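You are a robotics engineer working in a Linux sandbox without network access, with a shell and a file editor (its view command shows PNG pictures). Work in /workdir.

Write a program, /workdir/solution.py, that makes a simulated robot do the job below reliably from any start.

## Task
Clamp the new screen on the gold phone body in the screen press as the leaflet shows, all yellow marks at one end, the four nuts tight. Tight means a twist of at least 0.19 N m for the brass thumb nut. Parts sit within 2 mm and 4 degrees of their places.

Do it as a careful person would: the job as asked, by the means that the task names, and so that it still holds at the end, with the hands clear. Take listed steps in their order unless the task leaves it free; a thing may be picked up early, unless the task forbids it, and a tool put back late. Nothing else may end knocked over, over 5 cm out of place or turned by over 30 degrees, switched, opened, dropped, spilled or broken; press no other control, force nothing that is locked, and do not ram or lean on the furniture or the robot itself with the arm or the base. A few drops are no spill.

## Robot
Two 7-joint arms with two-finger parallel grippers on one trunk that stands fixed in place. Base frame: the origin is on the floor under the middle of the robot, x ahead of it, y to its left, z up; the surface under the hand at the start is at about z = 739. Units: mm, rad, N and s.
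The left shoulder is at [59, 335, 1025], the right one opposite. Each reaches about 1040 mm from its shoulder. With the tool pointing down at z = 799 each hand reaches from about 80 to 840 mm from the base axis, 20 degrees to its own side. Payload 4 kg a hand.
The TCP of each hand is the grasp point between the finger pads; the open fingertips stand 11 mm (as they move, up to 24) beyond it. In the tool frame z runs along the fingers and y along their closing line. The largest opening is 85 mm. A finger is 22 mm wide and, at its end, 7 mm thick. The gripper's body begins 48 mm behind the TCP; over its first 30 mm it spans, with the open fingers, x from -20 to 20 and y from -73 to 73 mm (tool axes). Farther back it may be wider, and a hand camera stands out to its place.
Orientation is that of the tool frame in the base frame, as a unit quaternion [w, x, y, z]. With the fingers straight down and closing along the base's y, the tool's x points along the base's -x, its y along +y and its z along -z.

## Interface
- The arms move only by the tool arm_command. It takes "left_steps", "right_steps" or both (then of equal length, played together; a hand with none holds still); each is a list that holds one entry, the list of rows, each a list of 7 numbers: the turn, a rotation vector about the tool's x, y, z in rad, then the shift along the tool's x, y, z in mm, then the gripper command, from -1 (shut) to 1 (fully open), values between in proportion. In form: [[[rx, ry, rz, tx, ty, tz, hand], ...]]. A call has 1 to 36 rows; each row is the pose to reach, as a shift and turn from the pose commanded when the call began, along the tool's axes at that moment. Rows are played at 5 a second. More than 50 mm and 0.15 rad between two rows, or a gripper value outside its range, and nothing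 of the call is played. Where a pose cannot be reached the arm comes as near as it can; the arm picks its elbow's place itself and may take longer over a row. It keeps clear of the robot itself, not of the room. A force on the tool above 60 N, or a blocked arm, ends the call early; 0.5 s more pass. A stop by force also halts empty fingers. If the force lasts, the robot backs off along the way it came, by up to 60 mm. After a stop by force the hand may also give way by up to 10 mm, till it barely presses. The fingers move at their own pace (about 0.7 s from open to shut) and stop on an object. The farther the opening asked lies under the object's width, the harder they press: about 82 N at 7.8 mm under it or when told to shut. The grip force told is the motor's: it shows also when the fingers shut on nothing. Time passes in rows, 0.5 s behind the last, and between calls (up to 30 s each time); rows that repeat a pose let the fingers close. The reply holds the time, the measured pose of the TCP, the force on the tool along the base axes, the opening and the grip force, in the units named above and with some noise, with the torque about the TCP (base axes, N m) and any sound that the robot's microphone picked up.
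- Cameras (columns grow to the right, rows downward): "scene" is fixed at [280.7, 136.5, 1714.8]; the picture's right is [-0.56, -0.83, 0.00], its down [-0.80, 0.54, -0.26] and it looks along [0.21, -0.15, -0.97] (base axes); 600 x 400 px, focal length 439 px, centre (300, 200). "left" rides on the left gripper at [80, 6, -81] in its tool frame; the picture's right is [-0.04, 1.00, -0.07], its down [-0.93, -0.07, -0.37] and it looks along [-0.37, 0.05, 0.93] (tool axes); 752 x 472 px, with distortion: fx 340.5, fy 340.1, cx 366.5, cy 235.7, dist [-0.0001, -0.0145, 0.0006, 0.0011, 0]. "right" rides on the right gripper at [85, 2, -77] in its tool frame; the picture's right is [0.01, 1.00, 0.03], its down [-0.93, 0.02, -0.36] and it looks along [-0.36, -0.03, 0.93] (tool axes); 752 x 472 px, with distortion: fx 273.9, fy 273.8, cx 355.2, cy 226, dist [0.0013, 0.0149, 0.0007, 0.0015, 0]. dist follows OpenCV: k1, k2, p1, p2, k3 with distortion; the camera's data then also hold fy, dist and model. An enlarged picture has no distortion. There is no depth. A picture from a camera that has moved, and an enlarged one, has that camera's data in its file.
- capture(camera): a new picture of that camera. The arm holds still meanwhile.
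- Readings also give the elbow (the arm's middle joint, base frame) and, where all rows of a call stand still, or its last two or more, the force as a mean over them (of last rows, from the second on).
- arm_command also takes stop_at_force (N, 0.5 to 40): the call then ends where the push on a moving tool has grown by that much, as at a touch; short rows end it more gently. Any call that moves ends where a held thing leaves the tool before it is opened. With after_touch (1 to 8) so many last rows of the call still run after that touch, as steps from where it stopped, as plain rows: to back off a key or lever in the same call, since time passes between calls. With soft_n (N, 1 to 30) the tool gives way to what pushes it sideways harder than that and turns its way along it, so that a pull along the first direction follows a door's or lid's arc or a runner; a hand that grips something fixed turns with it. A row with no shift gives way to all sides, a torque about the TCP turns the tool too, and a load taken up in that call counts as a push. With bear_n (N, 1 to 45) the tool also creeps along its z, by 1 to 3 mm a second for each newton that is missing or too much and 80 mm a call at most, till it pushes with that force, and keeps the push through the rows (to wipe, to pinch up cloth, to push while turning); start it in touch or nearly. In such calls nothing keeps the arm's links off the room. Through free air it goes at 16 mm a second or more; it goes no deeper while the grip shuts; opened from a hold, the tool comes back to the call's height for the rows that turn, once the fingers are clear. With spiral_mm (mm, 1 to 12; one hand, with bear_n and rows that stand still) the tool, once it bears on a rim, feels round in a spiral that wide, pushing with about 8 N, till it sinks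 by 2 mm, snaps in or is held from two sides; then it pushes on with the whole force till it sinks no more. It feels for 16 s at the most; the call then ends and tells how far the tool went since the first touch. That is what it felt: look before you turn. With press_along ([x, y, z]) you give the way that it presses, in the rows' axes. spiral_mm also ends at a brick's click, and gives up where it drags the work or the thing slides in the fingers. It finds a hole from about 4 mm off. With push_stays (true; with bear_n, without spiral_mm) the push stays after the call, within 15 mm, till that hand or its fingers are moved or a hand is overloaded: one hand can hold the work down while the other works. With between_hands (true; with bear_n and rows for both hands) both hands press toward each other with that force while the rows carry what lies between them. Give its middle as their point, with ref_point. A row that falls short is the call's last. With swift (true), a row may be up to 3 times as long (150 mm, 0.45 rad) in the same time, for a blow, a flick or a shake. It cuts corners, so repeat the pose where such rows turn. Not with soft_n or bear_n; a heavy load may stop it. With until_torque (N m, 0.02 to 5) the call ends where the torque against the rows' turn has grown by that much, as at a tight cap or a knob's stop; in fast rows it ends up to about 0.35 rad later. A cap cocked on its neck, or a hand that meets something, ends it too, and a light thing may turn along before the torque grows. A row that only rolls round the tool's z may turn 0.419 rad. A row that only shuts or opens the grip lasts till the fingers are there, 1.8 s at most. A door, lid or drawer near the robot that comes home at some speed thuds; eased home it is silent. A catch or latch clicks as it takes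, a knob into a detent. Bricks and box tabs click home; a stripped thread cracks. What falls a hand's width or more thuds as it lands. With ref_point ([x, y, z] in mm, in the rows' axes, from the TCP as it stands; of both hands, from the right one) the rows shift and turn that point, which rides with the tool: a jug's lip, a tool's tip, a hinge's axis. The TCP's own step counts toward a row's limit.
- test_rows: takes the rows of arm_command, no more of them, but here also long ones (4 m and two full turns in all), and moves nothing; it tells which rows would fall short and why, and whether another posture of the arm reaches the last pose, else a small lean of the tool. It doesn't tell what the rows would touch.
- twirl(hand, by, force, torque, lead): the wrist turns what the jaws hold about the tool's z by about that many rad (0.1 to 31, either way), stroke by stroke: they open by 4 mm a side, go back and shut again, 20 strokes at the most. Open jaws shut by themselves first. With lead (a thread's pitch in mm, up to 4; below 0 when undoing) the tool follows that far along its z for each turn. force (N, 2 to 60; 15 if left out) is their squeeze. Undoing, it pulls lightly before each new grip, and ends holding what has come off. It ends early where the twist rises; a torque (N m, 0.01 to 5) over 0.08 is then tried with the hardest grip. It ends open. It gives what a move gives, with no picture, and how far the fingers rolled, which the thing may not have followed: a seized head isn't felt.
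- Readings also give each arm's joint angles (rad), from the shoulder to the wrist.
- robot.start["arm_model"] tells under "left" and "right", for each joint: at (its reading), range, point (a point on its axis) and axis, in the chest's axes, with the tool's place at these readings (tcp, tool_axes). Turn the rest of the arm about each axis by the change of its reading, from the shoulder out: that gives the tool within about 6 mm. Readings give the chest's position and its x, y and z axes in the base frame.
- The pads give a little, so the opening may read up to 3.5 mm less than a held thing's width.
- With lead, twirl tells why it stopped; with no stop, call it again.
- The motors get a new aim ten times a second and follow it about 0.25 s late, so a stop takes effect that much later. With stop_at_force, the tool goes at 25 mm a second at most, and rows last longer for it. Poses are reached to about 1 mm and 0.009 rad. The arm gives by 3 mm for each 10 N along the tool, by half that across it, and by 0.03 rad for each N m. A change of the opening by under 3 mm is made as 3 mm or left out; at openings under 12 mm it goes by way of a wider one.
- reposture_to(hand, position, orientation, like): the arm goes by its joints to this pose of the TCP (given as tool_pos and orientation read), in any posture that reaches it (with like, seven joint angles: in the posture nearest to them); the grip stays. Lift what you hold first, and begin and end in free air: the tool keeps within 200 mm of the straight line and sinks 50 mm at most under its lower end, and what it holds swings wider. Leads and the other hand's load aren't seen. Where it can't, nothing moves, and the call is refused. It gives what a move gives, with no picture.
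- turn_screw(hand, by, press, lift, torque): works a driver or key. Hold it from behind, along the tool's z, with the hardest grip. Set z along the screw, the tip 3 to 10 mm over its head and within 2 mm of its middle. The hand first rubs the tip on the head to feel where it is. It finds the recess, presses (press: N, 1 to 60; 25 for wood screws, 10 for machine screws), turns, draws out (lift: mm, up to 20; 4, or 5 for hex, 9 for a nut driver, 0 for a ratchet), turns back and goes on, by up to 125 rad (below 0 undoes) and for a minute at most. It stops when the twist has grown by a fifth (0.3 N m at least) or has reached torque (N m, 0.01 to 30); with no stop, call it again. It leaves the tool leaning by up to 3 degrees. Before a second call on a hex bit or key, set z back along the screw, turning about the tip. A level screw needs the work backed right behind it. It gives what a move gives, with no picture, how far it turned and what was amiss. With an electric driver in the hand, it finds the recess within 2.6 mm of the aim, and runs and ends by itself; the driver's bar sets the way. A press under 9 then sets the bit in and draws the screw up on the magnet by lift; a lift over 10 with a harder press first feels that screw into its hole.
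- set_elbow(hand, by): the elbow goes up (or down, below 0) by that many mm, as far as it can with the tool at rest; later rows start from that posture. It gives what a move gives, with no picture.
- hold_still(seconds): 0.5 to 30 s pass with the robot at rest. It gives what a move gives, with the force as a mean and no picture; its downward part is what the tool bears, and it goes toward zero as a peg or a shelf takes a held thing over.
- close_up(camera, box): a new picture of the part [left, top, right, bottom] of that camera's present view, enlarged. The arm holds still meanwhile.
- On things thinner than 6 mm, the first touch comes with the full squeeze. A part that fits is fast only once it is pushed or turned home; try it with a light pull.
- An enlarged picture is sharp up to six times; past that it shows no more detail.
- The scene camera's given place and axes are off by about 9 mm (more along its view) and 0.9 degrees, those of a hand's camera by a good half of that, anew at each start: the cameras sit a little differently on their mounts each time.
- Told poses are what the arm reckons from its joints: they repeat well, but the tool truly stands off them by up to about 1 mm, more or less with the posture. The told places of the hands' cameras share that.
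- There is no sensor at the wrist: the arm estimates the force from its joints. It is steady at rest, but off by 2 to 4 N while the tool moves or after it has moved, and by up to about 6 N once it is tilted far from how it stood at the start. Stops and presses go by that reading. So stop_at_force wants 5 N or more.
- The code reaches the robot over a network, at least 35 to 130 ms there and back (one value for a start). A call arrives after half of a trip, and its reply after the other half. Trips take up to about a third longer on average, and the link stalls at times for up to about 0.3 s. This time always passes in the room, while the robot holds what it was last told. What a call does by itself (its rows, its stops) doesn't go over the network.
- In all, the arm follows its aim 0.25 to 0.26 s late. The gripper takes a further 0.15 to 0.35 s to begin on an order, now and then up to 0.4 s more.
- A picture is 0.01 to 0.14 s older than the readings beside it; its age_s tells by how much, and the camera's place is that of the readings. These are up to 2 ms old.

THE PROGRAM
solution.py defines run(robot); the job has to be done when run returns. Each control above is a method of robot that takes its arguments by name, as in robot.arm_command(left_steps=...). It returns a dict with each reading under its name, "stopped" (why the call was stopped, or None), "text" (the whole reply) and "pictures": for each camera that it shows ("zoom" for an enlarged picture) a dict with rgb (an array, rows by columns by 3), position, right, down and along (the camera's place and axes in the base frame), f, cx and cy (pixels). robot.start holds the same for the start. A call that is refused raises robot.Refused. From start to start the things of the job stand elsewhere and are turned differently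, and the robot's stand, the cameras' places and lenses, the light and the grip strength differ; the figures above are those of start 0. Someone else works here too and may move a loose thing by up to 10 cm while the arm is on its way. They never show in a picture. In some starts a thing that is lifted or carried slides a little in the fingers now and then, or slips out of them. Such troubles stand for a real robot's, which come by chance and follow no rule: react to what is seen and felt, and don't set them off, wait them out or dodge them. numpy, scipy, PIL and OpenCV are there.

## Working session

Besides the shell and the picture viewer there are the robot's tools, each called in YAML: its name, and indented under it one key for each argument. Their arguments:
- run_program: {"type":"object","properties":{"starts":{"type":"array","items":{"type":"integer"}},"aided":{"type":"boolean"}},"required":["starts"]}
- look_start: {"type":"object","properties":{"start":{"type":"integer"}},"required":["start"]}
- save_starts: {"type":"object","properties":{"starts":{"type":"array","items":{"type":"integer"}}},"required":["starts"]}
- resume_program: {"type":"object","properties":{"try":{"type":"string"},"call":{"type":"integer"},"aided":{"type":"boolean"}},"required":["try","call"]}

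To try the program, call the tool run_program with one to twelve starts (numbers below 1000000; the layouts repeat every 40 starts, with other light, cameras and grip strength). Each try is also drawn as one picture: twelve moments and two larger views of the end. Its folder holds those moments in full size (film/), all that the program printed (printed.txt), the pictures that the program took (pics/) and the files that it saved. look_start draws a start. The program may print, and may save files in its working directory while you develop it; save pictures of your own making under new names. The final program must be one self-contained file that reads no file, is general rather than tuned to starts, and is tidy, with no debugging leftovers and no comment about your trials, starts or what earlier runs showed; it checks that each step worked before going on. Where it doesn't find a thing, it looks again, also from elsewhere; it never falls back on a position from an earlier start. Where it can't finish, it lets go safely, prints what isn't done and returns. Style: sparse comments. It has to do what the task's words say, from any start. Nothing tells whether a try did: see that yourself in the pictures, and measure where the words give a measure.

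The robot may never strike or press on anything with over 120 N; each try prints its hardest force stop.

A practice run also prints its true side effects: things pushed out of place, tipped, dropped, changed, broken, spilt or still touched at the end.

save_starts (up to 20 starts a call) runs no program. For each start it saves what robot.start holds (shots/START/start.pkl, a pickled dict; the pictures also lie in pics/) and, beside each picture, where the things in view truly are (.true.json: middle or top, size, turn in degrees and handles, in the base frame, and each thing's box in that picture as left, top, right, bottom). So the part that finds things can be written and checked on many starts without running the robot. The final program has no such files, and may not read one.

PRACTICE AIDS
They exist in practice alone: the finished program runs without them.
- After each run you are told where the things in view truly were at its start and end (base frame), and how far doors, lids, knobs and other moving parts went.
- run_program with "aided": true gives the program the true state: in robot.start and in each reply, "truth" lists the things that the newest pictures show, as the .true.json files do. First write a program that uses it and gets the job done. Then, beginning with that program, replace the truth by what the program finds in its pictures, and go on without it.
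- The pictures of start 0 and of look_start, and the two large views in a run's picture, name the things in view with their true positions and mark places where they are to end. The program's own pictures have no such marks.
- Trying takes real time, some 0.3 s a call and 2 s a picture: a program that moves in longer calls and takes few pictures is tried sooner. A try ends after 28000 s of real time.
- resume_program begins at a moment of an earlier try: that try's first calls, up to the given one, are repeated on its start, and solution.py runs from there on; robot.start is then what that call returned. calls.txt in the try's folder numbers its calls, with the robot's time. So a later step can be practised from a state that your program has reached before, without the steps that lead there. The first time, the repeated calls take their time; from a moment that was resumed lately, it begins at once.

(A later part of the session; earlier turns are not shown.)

```bash
cd /workdir && ls && wc -l dev/*.py && cat build.py && diff <(cat /tmp/dev_backup13/p4.py) dev/p4.py; diff /tmp/dev_backup13/p5.py dev/p5.py; diff /tmp/dev_backup13/p3.py dev/p3.py
```

```text
build.py
dev
mont.py
pics
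runs
shots
solution.py
start0
summ.py
summ2.py
    15 dev/above.py
    27 dev/awk.py
    49 dev/base0.py
    26 dev/chain.py
    29 dev/cov.py
    64 dev/dev.py
    20 dev/dp.py
    27 dev/drops.py
    19 dev/ds.py
    32 dev/dsl.py
     9 dev/ed.py
    55 dev/fall.py
    32 dev/g1.py
    28 dev/g2.py
    10 dev/g3.py
    31 dev/g4.py
    28 dev/g5.py
    95 dev/geo.py
    34 dev/lay.py
    21 dev/mkresume.py
    12 dev/nuts.py
    13 dev/ov.py
   322 dev/p1.py
   246 dev/p2.py
   212 dev/p3.py
   392 dev/p4.py
   580 dev/p5.py
     1 dev/quick.py
    56 dev/rp.py
    10 dev/show.py
    27 dev/t1.py
    39 dev/t2.py
    27 dev/t3.py
     8 dev/t4.py
    23 dev/t5.py
  2619 total
import sys
src=''.join(open(f'/workdir/dev/p{i}.py').read().rstrip('\n')+'\n\n\n' for i in (1,2,3,4,5)).rstrip('\n')+'\n'
if 'final' in sys.argv:
    import re
    src=''.join(l for l in src.splitlines(True) if not l.rstrip().endswith('# DEV'))
    src=re.sub(r'\n{4,}','\n\n\n',src)
else:
    src+=open('/workdir/dev/dev.py').read()
    for f in sys.argv[1:]: src+=open(f).read()
open('/workdir/solution.py','w').write(src)
compile(src,'solution.py','exec')
print(len(src.splitlines()),'lines')
82c82
<         return np.r_[self.solids(but), moved(np.array(room), self.room)]
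---
>         return np.r_[self.solids(but), self.rails, moved(np.array(room), self.room)]
303c303
<         kind, shape, others = suspect.kind, suspect.shape, self.solids()
---
>         kind, shape = suspect.kind, suspect.shape
312c312,317
<         most, best = 0.6 if kind == "foam" else 0.7, None
---
>         if norm((spot - self.press)[:2, 3]) < 150:
>             pose, support = fit_pose(views, self.assembly(), hand.press, (8, 8, 0.3, 0.05, 0.05, 4), WIDE)
>             log(1, "press check %.2f" % support, (inv(hand.press) @ pose)[:3, 3], heading(inv(hand.press) @ pose))  # DEV
>             if support > 0.65:
>                 self.follow_press(pose)
>         others, most, best = self.solids(), 0.6 if kind == "foam" else 0.7, None
361,365c366,373
<         """The long parts are laid out on pairs of rails, which stay behind."""
<         heights = (self.press[2, 3] - 99, self.press[2, 3] + self.board + RAIL_HEIGHT)
<         pair = np.array([box((x - 3, x + 3), (-18, 18), heights) for x in (-36, 36)])
<         beds = [level(*part.pose[:2, 3], 0, heading(part.pose)) for part in self.parts if part.kind in ON_RAILS]
<         self.rails = np.concatenate([NOTHING, *(moved(pair, bed) for bed in beds)])
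---
>         """The board has rails for the long parts; the foam on its pair shows how far out they stand."""
>         for foam in self.loose("foam"):
>             bed = np.clip(abs(apply(inv(self.room), foam.pose[:3, 3])[0]), 170, 186)
>             rails = [*(box(bed * x + np.array((-4, 4)), (y - 21, y + 21), (-99, -1))
>                        for x in (-1.2, -0.8, 0.8, 1.2) for y in (-24, 62)),
>                      *(box(bed * x + np.array((-8, 8)), (y - 4, y + 4), (-99, -1))
>                        for x in (-1.555, 1.555) for y in (-19, 48))]
>             self.rails = moved(np.array(rails), raised(self.room, self.board + RAIL_HEIGHT))
79c79,80
<             cost = (pinch[5] + 2 * self.failures[pinch]
---
>             alike = [each for each in PINCHES[part.kind] if norm(np.subtract(each[:3], pinch[:3])) < 15]
>             cost = (pinch[5] + 0.5 * self.failures[pinch] + 1.5 * sum(self.failures[each] for each in alike)
73c73
<                 goal = self.drawn_in(self.pose, stretch) @ frame(turn=(0, 0, (180 - self.roll) / 4))
---
>                 goal = self.drawn_in(self.pose, stretch) @ frame(turn=(0, 0, self.sign * (self.roll - 180) / 4))
```

```bash
cd /workdir && cat dev/p5.py
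```

```text
# ---------------------------------------------------------------- planning

# Ways to hold a part: x, y and yaw of the pinch, width, depth of the fingertips, cost.
SHIFTS = (0, -7, 7, -20, 20, -35, 35)
PINCHES = dict(
    mould=[*((x, 0, 0, 13.9, 12, abs(x) / 15) for x in (0, -11, 11)),
           *((0, y, 90, 75.8, 12, 2) for y in (2, 8, 16)),
           *((x, y, 90, 8.3, 12, 4) for x in (-33.75, 33.75) for y in (20, 23, 26))],
    body=[(x, 0, 0, 58, depth, abs(x) / 7 + 7 - depth) for x in SHIFTS for depth in (7, 5)],
    screen=[(x, 0, 0, 58, depth, abs(x) / 7 + cost)
            for x in SHIFTS for depth, cost in ((4, 0), (5, 0.8), (2.6, 2.8))],
    foam=[(x, 0, 0, 56.8, 5, abs(x) / 5) for x in SHIFTS],
    plate=[(x, 0, 0, 56.8, depth, abs(x) / 7 + 7 - depth) for x in SHIFTS for depth in (7, 5)],
    bar=[(x, 0, 0, 20, 5.8, abs(x) / 10) for x in SHIFTS],
    nut=[(0, 0, yaw, 25, depth, 11.5 - depth) for depth in (11.5, 7) for yaw in range(0, 180, 30)])
TILTS = (0, -7, 7, -14, 14, -21, 21, -28, 28)
LEANS = (0, -2.5, 2.5, -5, 5, -8, 8)
TIPS = [*((0, tilt, 0) for tilt in (0, -25, 25, -55, 55, -80, 80)),
        *((lean, 0, 0) for lean in (-20, 20, -40, 40))]
Grasp = namedtuple("Grasp", "pinch pose width opening")
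Leg = namedtuple("Leg", "hand part grasp place aside")


def pinch_pose(pinch, scale, flip=0, tilt=0, lean=0):
    """The tool in the part's frame; it tilts about the closing line and leans across it."""
    x, y, yaw, width, depth, _ = pinch
    sines = np.abs(np.sin(np.radians((tilt, lean))))
    tips = scale * np.array([x, y, -depth - width / 2 * sines[1]]) + (0, 0, PAD * sines[0])
    return (level(*tips, yaw + flip) @ frame(turn=(lean, 0, 0)) @ pointing_down(0, tilt)
            @ frame((0, 0, -fingertip(width * scale))))


def rough_pinches(points):
    """Cost, tool pose and width of pinches that close along y round the points."""
    shifts = (0, -15, 15, -38, 38) if points[:, 0].max() > 45 else (0,)
    for shift, depth, tilt in itertools.product(shifts, (22, 11, 3), (-42, -28, -14, 0, 14, 22, 29, 35)):
        _, across, up = points[np.abs(points[:, 0] - shift) < PAD + 2].T
        tips = max(up.min() + 1.5, up.max() - depth)
        caught = across[up > tips - depth / 4]
        width, corner = np.ptp(caught), np.clip(tilt / 6, -5, 5)
        height = tips + (PAD - abs(corner)) * abs(np.sin(np.radians(tilt)))
        on_a_slope = 1.6 * depth < width < np.ptp(across) - 15
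        if 6 < width < WIDEST - 2.5 and height < up.max() - 2.5 and not on_a_slope:
            pose = (level(shift, caught.min() + width / 2, height) @ pointing_down(0, tilt)
                    @ frame((-corner, 0, -fingertip(width))))
            yield abs(shift) / 10 + abs(tilt) / 20 + 30 / depth, pose, width


def crowding(obstacles, pose, opening):
    points = apply(pose, hand_points(opening))
    near = obstacles[beyond_faces(obstacles, points[::8]).max(1).min(1) < 30]
    gap = clearance(near, points) if len(near) else 30
    return max(0, 4 - gap) if gap > 0.7 else np.inf


def strain_at(bench, hand, pose):
    sideways = apply(pose, [(0, 0, 0), (0, 0, -WRIST)])[:, 1] - bench.room[1, 3]
    if min(hand.sign * sideways) < -150 or not hand.reaches(pose):
        return np.inf
    return max(hand.strain(pose), hand.strain(bench.lifted(pose, 5)))


class Planner:
    """Chooses the legs that bring a part to one seat."""

    def __init__(self, bench, seat):
        self.bench, self.kind = bench, seat.kind
        self.places = [level(*bench.scale * np.array(seat[1:4]), seat.yaw + turn)
                       for turn in range(0, 360, PERIOD[seat.kind])]
        self.failures, self.detours, self.tipped_at = Counter(), 0, []

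    def grasps(self, part):
        """Pairs of cost and grasp for an upright part."""
        scale = self.bench.scale
        tilt_cost = (2 if part.shape.height < 6 else 1) / 7
        lean_cost = 0.8 if part.kind in ("body", "plate", "bar") else 2
        for pinch, flip, tilt, lean in itertools.product(PINCHES[part.kind], (0, 180), TILTS, LEANS):
            pose, width = pinch_pose(pinch, scale, flip, tilt, lean), pinch[3] * scale
            alike = [each for each in PINCHES[part.kind] if norm(np.subtract(each[:3], pinch[:3])) < 15]
            cost = (pinch[5] + 0.5 * self.failures[pinch] + 1.5 * sum(self.failures[each] for each in alike)
                    + max(-tilt, 1.5 * tilt) * tilt_cost + abs(lean) * lean_cost)
            for spare, extra_cost in ((11, 0), (6, 2)):
                if width + spare < WIDEST + 2:
                    yield cost + extra_cost, Grasp(pinch, pose, width, min(int(width + spare), WIDEST))

    def ways_to_seat(self, part):
        return ((cost, grasp, self.places) for cost, grasp in self.grasps(part))

    def ways_aside(self, part):
        places = self.bench.free_places(part, np.eye(4))
        return ((cost, grasp, places) for cost, grasp in self.grasps(part))

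    def ways_to_tip(self, part):
        """Ways that tip a fallen part toward upright as they lay it aside."""
        points = part.outline()
        x, y = part.pose[:2, int(abs(part.pose[2, 0]) > 0.8)]
        for yaw in range(0, 360, 30 if part.kind == "nut" and slant(part.pose) > 160 else 90):
            axes = level(*(points.min(0) + points.max(0)) / 2, np.degrees(np.arctan2(y, x)) + yaw)
            lying, local = inv(axes) @ part.pose, apply(inv(axes), points)
            for tip in (frame(turn=turn) for turn in TIPS):
                places, heights = self.bench.free_places(part, tip @ lying), apply(tip, local)[:, 2]
                for index, (cost, pose, width) in enumerate(rough_pinches(local)):
                    grasp = Grasp((yaw, index), inv(lying) @ pose, width, min(int(width + 10), WIDEST))
                    cost += slant(tip @ lying) / 5 + np.ptp(heights) / 4 + 2 * self.failures[grasp.pinch]
                    if apply(tip @ pose, hand_points(int(width + 7)))[:, 2].min() > heights.min():
                        yield cost, grasp, places
                        yield cost + 4, grasp._replace(opening=min(int(width + 5), WIDEST)), places

    def ways_to_push(self, part):
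        """Ways for the shut fingers to push a part clear that lies too near the press for a pinch."""
        solids = part.solids()
        for angle, axes, place, awkward in self.bench.slides(part):
            skew = abs(np.sin(np.radians(2 * heading(inv(axes) @ part.pose)))) * (part.kind != "nut")
            local = apply(inv(axes), part.outline())
            rear = local[np.argsort(local[:, 0] + 999 * (np.abs(local[:, 1]) > PAD))[:8]]
            for side, yaw, tilt in itertools.product((0, -7, 7), range(0, 360, 90), TILTS):
                height = rear[:, 2].min() + min(3, part.shape.height / 2) + PAD * abs(np.sin(np.radians(tilt)))
                tool = pointing_down(yaw, tilt) @ frame((0, 0, -fingertip(0)))
                poses = (axes @ frame((rear[0, 0] - gap, side, height)) @ tool for gap in itertools.count(10))
                pose = next(pose for pose in poses if clearance(solids, apply(pose, hand_points(0))) > 2.5)
                cost = abs(tilt) / 7 + abs(side) / 4 + 5 * awkward + 3 * skew + 4 * self.failures[angle]
                yield cost, Grasp(angle, inv(part.pose) @ pose, 0, 0), [place]

    def easiest(self, parts, ways):
        """The least effort with which one of the parts goes one of its ways, and that leg."""
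        bench, least, best = self.bench, np.inf, None
        aside = ways != self.ways_to_seat
        for part, hand in itertools.product(parts, bench.hands):
            before, after = bench.obstacles(), bench.obstacles([part])
            for cost, grasp, places in sorted(ways(part), key=lambda way: way[0]):
                if cost >= least:
                    break
                start = part.pose @ grasp.pose
                roll = hand.posture(start)[2]
                cost += 0.7 * hand.parked + strain_at(bench, hand, start) + abs(roll - hand.roll) / 300
                if cost < least:
                    cost += crowding(before, start, grasp.opening)
                for place in places if cost < least else ():
                    end = bench.press @ place @ grasp.pose
                    effort = (cost + strain_at(bench, hand, end) + norm((end - start)[:2, 3]) / 100
                              + abs(hand.posture(end)[2] - roll) / 150)
                    if effort < least:
                        effort += min(gap + crowding(after, raised(end, gap), int(grasp.width + 7))
                                      for gap in {0, 9 * aside})
                    if effort < least and all(map(hand.reaches, hand.route(*map(bench.lifted, (start, end))))):
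                        least, best = effort, Leg(hand, part, grasp, place, aside)
        log(1, "plan", self.kind, ways.__name__, "%.1f" % least, *([best.hand.side, "w %.0f/%d" % best.grasp[2:4], best.grasp.pose[:3, 3], *["tilt %.0f lean %.0f roll %.0f |" % (*np.degrees(np.arcsin((p @ best.grasp.pose)[2, :2])), best.hand.posture(p @ best.grasp.pose)[2]) for p in (best.part.pose, bench.press @ best.place)], bench.where(bench.press @ best.place)] if best else []))  # DEV
        return least, best

    def next_leg(self):
        bench = self.bench
        if not bench.loose(self.kind):
            bench.survey()
        parts = list(filter(bench.on_press, bench.loose(self.kind))) or bench.loose(self.kind)
        if not parts:
            raise GiveUp(f"no {self.kind} was found")
        upright = [part for part in parts if slant(part.pose) < 45]
        effort, leg = self.easiest(upright, self.ways_to_seat)
        if effort > 16 + 10 * self.detours:
            detour, first = self.easiest(upright, self.ways_aside)
            if detour + 6 < effort:
                self.detours += 1
                return first
        return leg or self.rescue(parts)

    def rescue(self, parts):
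        """A leg for a part that offers no proper pinch; where tipping gets it nowhere, it is pushed."""
        leg = self.easiest(parts, self.ways_to_tip)[1]
        if leg:
            self.tipped_at.append(leg.part.pose[:3, 3])
        if not leg or sum(norm(self.tipped_at - self.tipped_at[-1]) < 8) > 2:
            leg = self.easiest(parts, self.ways_to_push)[1] or leg
        if not leg:
            raise GiveUp(f"the {self.kind} cannot be reached")
        return leg


ARC_STEP = 7.5


def turning_arc(hand, axis, grasp_pose):
    """The longest row of reachable tool poses that turns a nut clockwise."""
    poses = [axis @ level(0, 0, 0, -yaw) @ grasp_pose for yaw in np.arange(0, 720, ARC_STEP)]
    arcs = [list(arc) for easy, arc in itertools.groupby(poses, hand.reaches) if easy]
    return max(arcs, key=len, default=[])


def nearest_index(arc, pose):
    if len(arc) < 8:
        raise Retry("the hand cannot turn it there")
    return int(np.argmin([norm(turn_of(inv(pose) @ each)) for each in arc]))


# --------------------------------------------------------------------- job

BUNCHED = 22
NUT_WIDTH, NUT_TRAVEL = 25, 7.5
TIGHT, SNUG, AMPLE = 0.19, 0.3, 0.42
NUDGES = ((0, 0), (0, 0), (0.8, 0), (-0.8, 0), (0, 0.8), (0, -0.8))


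class Job:
    def __init__(self, robot):
        self.mishaps = (Retry, robot.Refused)
        self.bench = Bench(robot)
        self.least_support, self.under_way = 0, False

    def work(self):
        bench = self.bench
        for hand in bench.hands:
            hand.unwind()
        bench.find_press()
        for hand in bench.hands[::-1]:
            if not any(bench.calibrate(hand) for _ in range(3)):
                raise GiveUp("the press could not be measured")
            bench.search(-190 * hand.sign, 20, [0])
        bench.survey()
        bench.note_rails()
        for seat in SEATS:
            self.fill(seat)

    def fill(self, seat):
        """Gets a part into the seat, and looks for it anew whenever it ends elsewhere."""
        planner = Planner(self.bench, seat)
        for attempt in range(14):
            self.least_support = max(0.55, 0.72 - 0.06 * attempt)
            leg = planner.next_leg()
            try:
                view = self.approach(leg, planner.failures)
                if not leg.aside:
                    self.fit(leg, view, seat.entry * self.bench.scale, planner.failures)
                    leg.part.seat, leg.part.pose = seat, self.bench.press @ leg.place
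                    return
                if leg.grasp.width:
                    self.pick(leg, planner.failures)
                    self.lay_down(leg.hand, leg.place)
                else:
                    self.push(leg, planner.failures)
            except self.mishaps as trouble:
                print(f"Trying the {seat.kind} again: {trouble}")
                log(0, "RETRY", seat.kind, trouble)  # DEV
                self.free(leg.hand)
            self.bench.find_again(leg.part)
        raise GiveUp(f"the {seat.kind} could not be fitted")

    def fit(self, leg, view, entry, failures):
        """Seats the part; one that has fallen into its seat is taken up again and set down by hand."""
        hand, is_nut = leg.hand, leg.part.kind == "nut"
        fallen, self.under_way = self.under_way, False
        if fallen or not self.sits(leg, view, NUT_TRAVEL):
            self.pick(leg, failures)
            if is_nut:
                self.start_thread(hand, raised(leg.place, NUT_TRAVEL), entry)
            else:
                self.under_way = True
                self.set_down(hand, leg.place, entry)
                self.under_way = False
                self.release(hand)
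        if is_nut:
            self.run_down(hand, leg.part, hand.press @ leg.place)
        if not self.sits(leg, self.locate(hand, leg.part, 2, FINE)):
            raise Retry("it does not sit in its place")

    def locate(self, hand, part, lean, reaches):
        """Measures a part that lies under the hand."""
        bench = self.bench
        points = part.surroundings(14)
        view = hand.look(np.r_[points, bench.landmarks()] if bench.on_press(part) else points)
        others, upright = bench.solids([part]), np.abs(part.pose[2, :3]) > 0.7
        slack = np.r_[np.where(upright, 1.5, 5), np.where(upright, 5, lean)]
        guesses = [part.pose @ frame((x, 0, 0)) for x in (0, -6, 6)]
        pose, support = best_fit(view, part.shape, guesses, slack, others, reaches)
        share = colour_share(view, part.shape.patches[0], pose, others, if_hidden=support > 0.88)
        log(1, "locate", part.kind, bench.where(pose), "%.2f c%.2f" % (support, share), (inv(part.pose) @ pose)[:3, 3], turn_of(inv(part.pose) @ pose), truth(Part(part.kind, part.shape, pose)))  # DEV
        if support < self.least_support or share < 0.3:
            raise Retry("it is not where it was")
        part.pose = pose
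        return view

    def sits(self, leg, view, thread_left=0):
        """Whether the part is in its seat; a nut may still have that much thread to go."""
        bench, part = self.bench, leg.part
        if not bench.on_press(part):
            return False
        error = inv(bench.press_in(view) @ leg.place) @ part.pose
        aside, above = norm(error[:2, 3]), error[2, 3]
        log(0, "placed", part.kind, "off", error[:3, 3], turn_of(error))  # DEV
        if part.kind == "nut":
            return aside < 4 and -4 < above < thread_left + 2.5 and slant(error) < 12
        if part.shape.give and colour_share(view, *part.shape.patches, part.pose, bench.solids([part])) < 0.85:
            return False
        return aside < 1.5 and abs(above) < 2.5 and max(abs(heading(error)), slant(error)) < 3

    def approach(self, leg, failures):
        expected = leg.part.pose @ leg.grasp.pose
        failures[leg.grasp.pinch] += 0.4
        leg.hand.grip = leg.grasp.opening or WIDEST
        self.bench.travel(leg.hand, self.bench.lifted(expected))
        view = self.locate(leg.hand, leg.part, 0.4, NEAR)
        change = inv(expected) @ leg.part.pose @ leg.grasp.pose
        if norm(change[:3, 3]) > 6 or norm(turn_of(change)) > 6:
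            raise Retry("it lies differently")
        failures[leg.grasp.pinch] -= 0.4
        return view

    def pick(self, leg, failures):
        hand, part, grasp = leg[:3]
        goal = part.pose @ grasp.pose
        short = goal @ frame((0, 0, -12))
        failures[grasp.pinch] += 1
        if hand.feel([raised(short, 25), short, goal], 5, 9) and hand.pose[2, 3] > goal[2, 3] + 1.5:
            raise Retry("the fingers met something")
        hand.hold = self.bunch_up(leg) if part.kind == "foam" else self.pinch(leg)
        hand.part, hand.grasp = part, grasp
        if not hand.rises(15, 13):
            self.check_hold(hand)
            self.release(hand)
            raise Retry("it is stuck")
        failures[grasp.pinch] -= 1

    def pinch(self, leg):
        hand, part, grasp = leg[:3]
        hand.set_grip(grasp.width - (5.5 if part.kind == "nut" else 4.5))
        while leg.aside and hand.grip > 0 and not hand.pinches() and not hand.deflected():
            hand.set_grip(hand.grip - 12)
        log(1, "gripped", part.kind, "%.1f" % grasp.width, hand.opening, hand.force, hand.pose[:3, 3] - (part.pose @ grasp.pose)[:3, 3])  # DEV
        if not hand.pinches() or hand.deflected() or hand.opening > grasp.width + 2.5 + 5 * leg.aside:
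            hand.set_grip(grasp.opening)
            raise Retry("the fingers did not get hold")
        return inv(grasp.pose)

    def bunch_up(self, leg):
        """The foam is too limp for a pinch, so the fingertips skim its bed and gather it."""
        bench, (hand, part, grasp) = self.bench, leg[:3]
        narrow, grazing = BUNCHED * bench.scale, 50 * bench.scale
        over_screen = (hand.aim - hand.press)[2, 3] - fingertip(grasp.width) - SCREEN_TOP * bench.scale
        if hand.feel([raised(hand.aim, -max(0, over_screen) if bench.on_press(part) else -20)], 1.5, 6):
            hand.follow([raised(hand.aim, fingertip(grazing) - fingertip(grasp.opening))])
        for _ in range(4):
            hand.set_grip(grazing)
            if hand.squeeze < 25:
                break
            hand.set_grip(grasp.opening)
            hand.follow([raised(hand.aim, 1.2)])
        else:
            raise Retry("something hard lies between the fingers")
        for opening in np.linspace(grazing, narrow, 3)[1:]:
            hand.set_grip(opening)
        log(1, "bunched", hand.opening, hand.force, truth(part))  # DEV
        return inv(grasp.pose @ frame((0, 0, fingertip(grasp.width) - fingertip(narrow) - 1.5)))

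    def push(self, leg, failures):
        hand, part, grasp = leg[:3]
        failures[grasp.pinch] += 1
        start = part.pose @ grasp.pose
        hand.set_grip(0)
        if hand.feel([raised(start, 25), start], 4, 8):
            hand.follow([raised(hand.aim, 1.5)])
        hand.feel([level(*(self.bench.press @ leg.place - part.pose)[:2, 3], 0) @ hand.aim], 3, 12)
        log(1, "pushed", hand.pose[:3, 3] - start[:3, 3], hand.force)  # DEV
        part.pose = level(*(hand.pose - start)[:2, 3], 0) @ part.pose
        self.withdraw(hand)

    def check_hold(self, hand):
        hand.part.pose = hand.pose @ hand.hold
        if hand.part.kind != "foam" and not hand.pinches():
            hand.part = None
            raise Retry("it slipped out of the fingers")

    def carry(self, hand, pose):
        """Takes the held part over the pose, clear of everything."""
        outline = apply(hand.hold, hand.part.shape.edges[:, :3])
        droop = 25 * (hand.part.kind == "foam")
        try:
            for goal in (hand.aim, pose @ inv(hand.hold)):
                hand.move(self.bench.lifted(goal, max(droop, -min(outline @ goal[2, :3]) - 35)))
        finally:
            self.check_hold(hand)

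    def sight(self, hand, landmarks=()):
        """Measures how the part lies in the fingers; the foam only has to show its full width beside them."""
        self.check_hold(hand)
        part = hand.part
        view = hand.look([*part.surroundings(12), *landmarks])
        others = self.bench.solids([part])
        if part.kind == "foam":
            wings = self.bench.scale * np.c_[ring(4, 30) + hand.grasp.pinch[:2], np.zeros(4)]
            support = colour_share(view, ("orange", wings), part.pose, others)
            log(1, "sight foam c%.2f" % support, truth(part))  # DEV
            if support < 0.3:
                hand.part = None
                raise Retry("it slipped out of the fingers")
        else:
            closing = np.abs(hand.hold[1, :3]) > 0.7
            slack = np.r_[np.where(closing, 0.5, 2), np.where(closing, 5, 2)]
            guesses = [hand.pose @ frame((x, 0, 0), (0, turn, 0)) @ hand.hold
                       for x, turn in itertools.product((0, -6, 6), (0, -8, 8))]
            pose, support = best_fit(view, part.shape, guesses, slack, others)
            log(1, "sight", part.kind, "%.2f c%.2f" % (support, colour_share(view, part.shape.patches[0], pose, others)), (inv(part.pose) @ pose)[:3, 3], turn_of(inv(part.pose) @ pose), truth(Part(part.kind, part.shape, pose)))  # DEV
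        if support < self.least_support - 0.04:
            raise Retry("it lies askew in the fingers")
        if part.kind != "foam":
            part.pose, hand.hold = pose, hand.mount @ inv(view.told) @ pose
        return view

    def lower(self, hand, pose, entry):
        """Feels the held part down to the pose; tells whether it, or a fingertip under it, got there."""
        goal = pose @ inv(hand.hold)
        underside = apply(pose, hand.part.shape.edges[:, :3])[:, 2].min()
        overhang = underside - apply(goal, hand_points(int(hand.opening)))[:, 2].min()
        overrun = dict(foam=0, nut=6).get(hand.part.kind, 3)
        way = [raised(goal, entry + 2), raised(goal, -overrun)]
        for _ in range(3):
            hand.feel(way, 2, 8)
            self.check_hold(hand)
            height = hand.pose[2, 3] - goal[2, 3]
            log(1, "down", hand.part.kind, hand.pose[:3, 3] - goal[:3, 3], hand.force)  # DEV
            if height < np.clip(entry / 3, 1.7, 3.5) or abs(height - overhang) < 1.5:
                return True
            way = [raised(hand.aim, -height - overrun)]
        return False

    def set_down(self, hand, place, entry):
        """Lowers the held part until it rests at a place in the press."""
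        bench = self.bench
        self.carry(hand, hand.press @ place)
        target = bench.press_in(self.sight(hand, bench.landmarks())) @ place
        for x, y in NUDGES:
            hand.feel([raised(target @ inv(hand.hold), entry + 4)], 5, 10)
            self.sight(hand)
            if self.lower(hand, target @ frame((x, y, 0)), entry):
                hand.part.pose = target
                return
        raise Retry("it does not go in")

    def lay_down(self, hand, place):
        target = self.bench.press @ place
        self.carry(hand, target)
        hand.feel([raised(target @ inv(hand.hold), 12)], 5, 10)
        self.lower(hand, target, 9)
        self.release(hand, 26)

    def release(self, hand, back=10):
        """Lets go and lifts the hand; foam that clings to a finger comes free when it is squeezed anew."""
        is_foam = hand.part.kind == "foam"
        if is_foam:
            for opening in np.linspace(BUNCHED * self.bench.scale, hand.grasp.width, 4):
                hand.set_grip(opening)
        hand.set_grip(hand.opening + 7.5)
        part, hand.part = hand.part, None
        self.withdraw(hand, back)
        if is_foam and hand.share_at_fingertips("orange") > 0.25:
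            hand.part = part
            raise Retry("it clings to a finger")

    def withdraw(self, hand, back=10):
        if self.bench.lifted(hand.aim)[2, 3] > hand.aim[2, 3] + 4:
            steps = [hand.aim @ frame((0, 0, -way)) for way in np.linspace(0, back, 1 + back // 8)[1:]]
            hand.follow([*steps, *hand.route(steps[-1], self.bench.lifted(steps[-1]))])

    def free(self, hand):
        """Lays down what the hand still holds, and lifts it clear."""
        def effort(place):
            pose = bench.press @ place @ inv(hand.hold)
            return (strain_at(bench, hand, pose) + abs(hand.posture(pose)[2] - hand.roll) / 90
                    + norm((pose - hand.pose)[:3, 3]) / 100)

        bench = self.bench
        if hand.part:
            attitude = np.eye(4) if slant(hand.hold) > 135 else frame(turn=turn_of(hand.pose @ hand.hold))
            for place in sorted(bench.free_places(hand.part, attitude), key=effort)[:9:4]:
                try:
                    self.lay_down(hand, place)
                except self.mishaps as trouble:
                    print(f"While laying a part down: {trouble}")
                if not hand.part:
                    break
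            else:
                raise GiveUp(f"the {hand.part.kind} cannot be laid down")
        self.withdraw(hand)

    def start_thread(self, hand, place, entry):
        """Sets the held nut on its stud, gives it half a turn and tries it with a light pull."""
        arc = turning_arc(hand, hand.press @ place, inv(hand.hold))
        start = arc[max(0, min(nearest_index(arc, hand.aim), len(arc) - 26))]
        self.set_down(hand, inv(hand.press) @ start @ hand.hold, entry)
        axis = hand.part.pose
        arc = turning_arc(hand, axis, inv(axis) @ raised(hand.aim, (hand.pose - hand.aim)[2, 3] - 2))
        at = nearest_index(arc, hand.aim)
        hand.follow([*hand.route(hand.aim, arc[at]), *arc[at + 1:at + 26]], until_torque=SNUG)
        hand.follow([hand.pose])
        self.check_hold(hand)
        if hand.rises(8, 8):
            raise Retry("the thread did not take it")
        hand.part = None
        hand.set_grip(hand.opening + 9)

    def run_down(self, hand, nut, seat):
        """Turns the nut stroke by stroke until it is tight; a true twist vanishes as the fingers let go."""
        scale = self.bench.scale
        width, travel = NUT_WIDTH * scale, np.clip((nut.pose - seat)[2, 3], 0, NUT_TRAVEL)
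        axis = raised(level(*seat[:3, 3]), travel)
        arcs = [turning_arc(hand, axis, pinch_pose(PINCHES["nut"][0], scale, 0, tilt))
                for tilt in (0, -12, -20, -27)]
        arc = max(arcs, key=lambda arc: len(arc) + (slant(arc[0]) / 4 if arc else 0))
        at, turned = nearest_index(arc, hand.aim), 120
        stride = 3 if slant(arc[0]) > 179 else 1
        log(1, "arc", len(arc) * ARC_STEP, 180 - slant(arc[0]))  # DEV
        hand.move(arc[at])
        idle_twists = []
        for _ in range(50):
            stroke = [raised(pose, -min(turned / 360, travel)) for pose in arc]
            idle_twists.append(hand.twist)
            hand.follow(stroke[:at + 1:stride][::-1])
            idle_twists.append(hand.twist)
            hand.set_grip(width - 7)
            if not hand.pinches():
                hand.set_grip(width + 8)
                raise Retry("it came off the stud")
            enough = TIGHT if turned / 360 > travel + 1 else SNUG
            resisted = hand.follow(stroke[stride::stride], until_torque=enough)
            steps_left = len(arc) - nearest_index(arc, hand.aim)
            log(1, "stroke", (len(arc) - steps_left) * ARC_STEP, turned, (resisted or "")[:60], hand.opening, hand.force, hand.twist, truth(nut))  # DEV
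            tight = resisted and self.pull_up(hand, axis, steps_left, np.mean(idle_twists))
            twist = hand.twist
            hand.set_grip(width + 8)
            tight = tight and twist - hand.twist > enough
            at = nearest_index(arc, hand.aim)
            turned += at * ARC_STEP
            if resisted:  # DEV
                log(0, "tight?", tight, turned, truth(nut))  # DEV
            if _S.get("quick"):  # DEV
                tight, travel = True, min(travel, 2.2)  # DEV
            if tight:
                nut.pose = raised(axis, -travel)
                self.withdraw(hand)
                return
            if turned / 360 > travel + 3.5:
                break
            if resisted:
                hand.move(stroke[at])
        raise Retry("it does not get tight")

    def pull_up(self, hand, axis, steps, idle_twist):
        """Turns on in small steps with the hardest grip, and tells whether the nut is tight.

        The twist reading is noisy, so it must either be ample, or be backed up by
        the fingers being forced apart as they ride over the corners of the nut.
        """
        if steps < 5:
            return False
        hand.set_grip(0)
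        twists, openings = [0], [hand.opening]
        for step in range(min(steps, 11)):
            hand.follow([axis @ level(0, 0, 0, -yaw) @ inv(axis) @ hand.aim for yaw in (3, 6)])
            twists.append(hand.twist - idle_twist)
            openings.append(hand.opening)
            peak = np.convolve(twists, (0.5, 0.5), "valid").max()
            log(1, "twist", np.array(twists), np.array(openings), "%.2f base %.2f" % (peak, idle_twist))  # DEV
            if peak > AMPLE or (peak > TIGHT and hand.opening > min(openings) + 0.8):
                return True
            if step > 2 and peak < 0.7 * TIGHT and np.ptp(openings) < 0.5:
                break
        return False


def run(robot):
    job = Job(robot)
    try:
        job.work()
    except (GiveUp, *job.mishaps) as reason:
        filled = [part.seat for part in job.bench.parts]
        left = ", ".join(seat.kind for seat in SEATS if seat not in filled)
        print(f"Not done, as {reason}. Still to fit: {left}.")
    for hand in job.bench.hands:
        try:
            job.free(hand)
            job.bench.park(hand)
        except (GiveUp, *job.mishaps) as reason:
            print(f"The {hand.side} hand is not clear, as {reason}.")
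```

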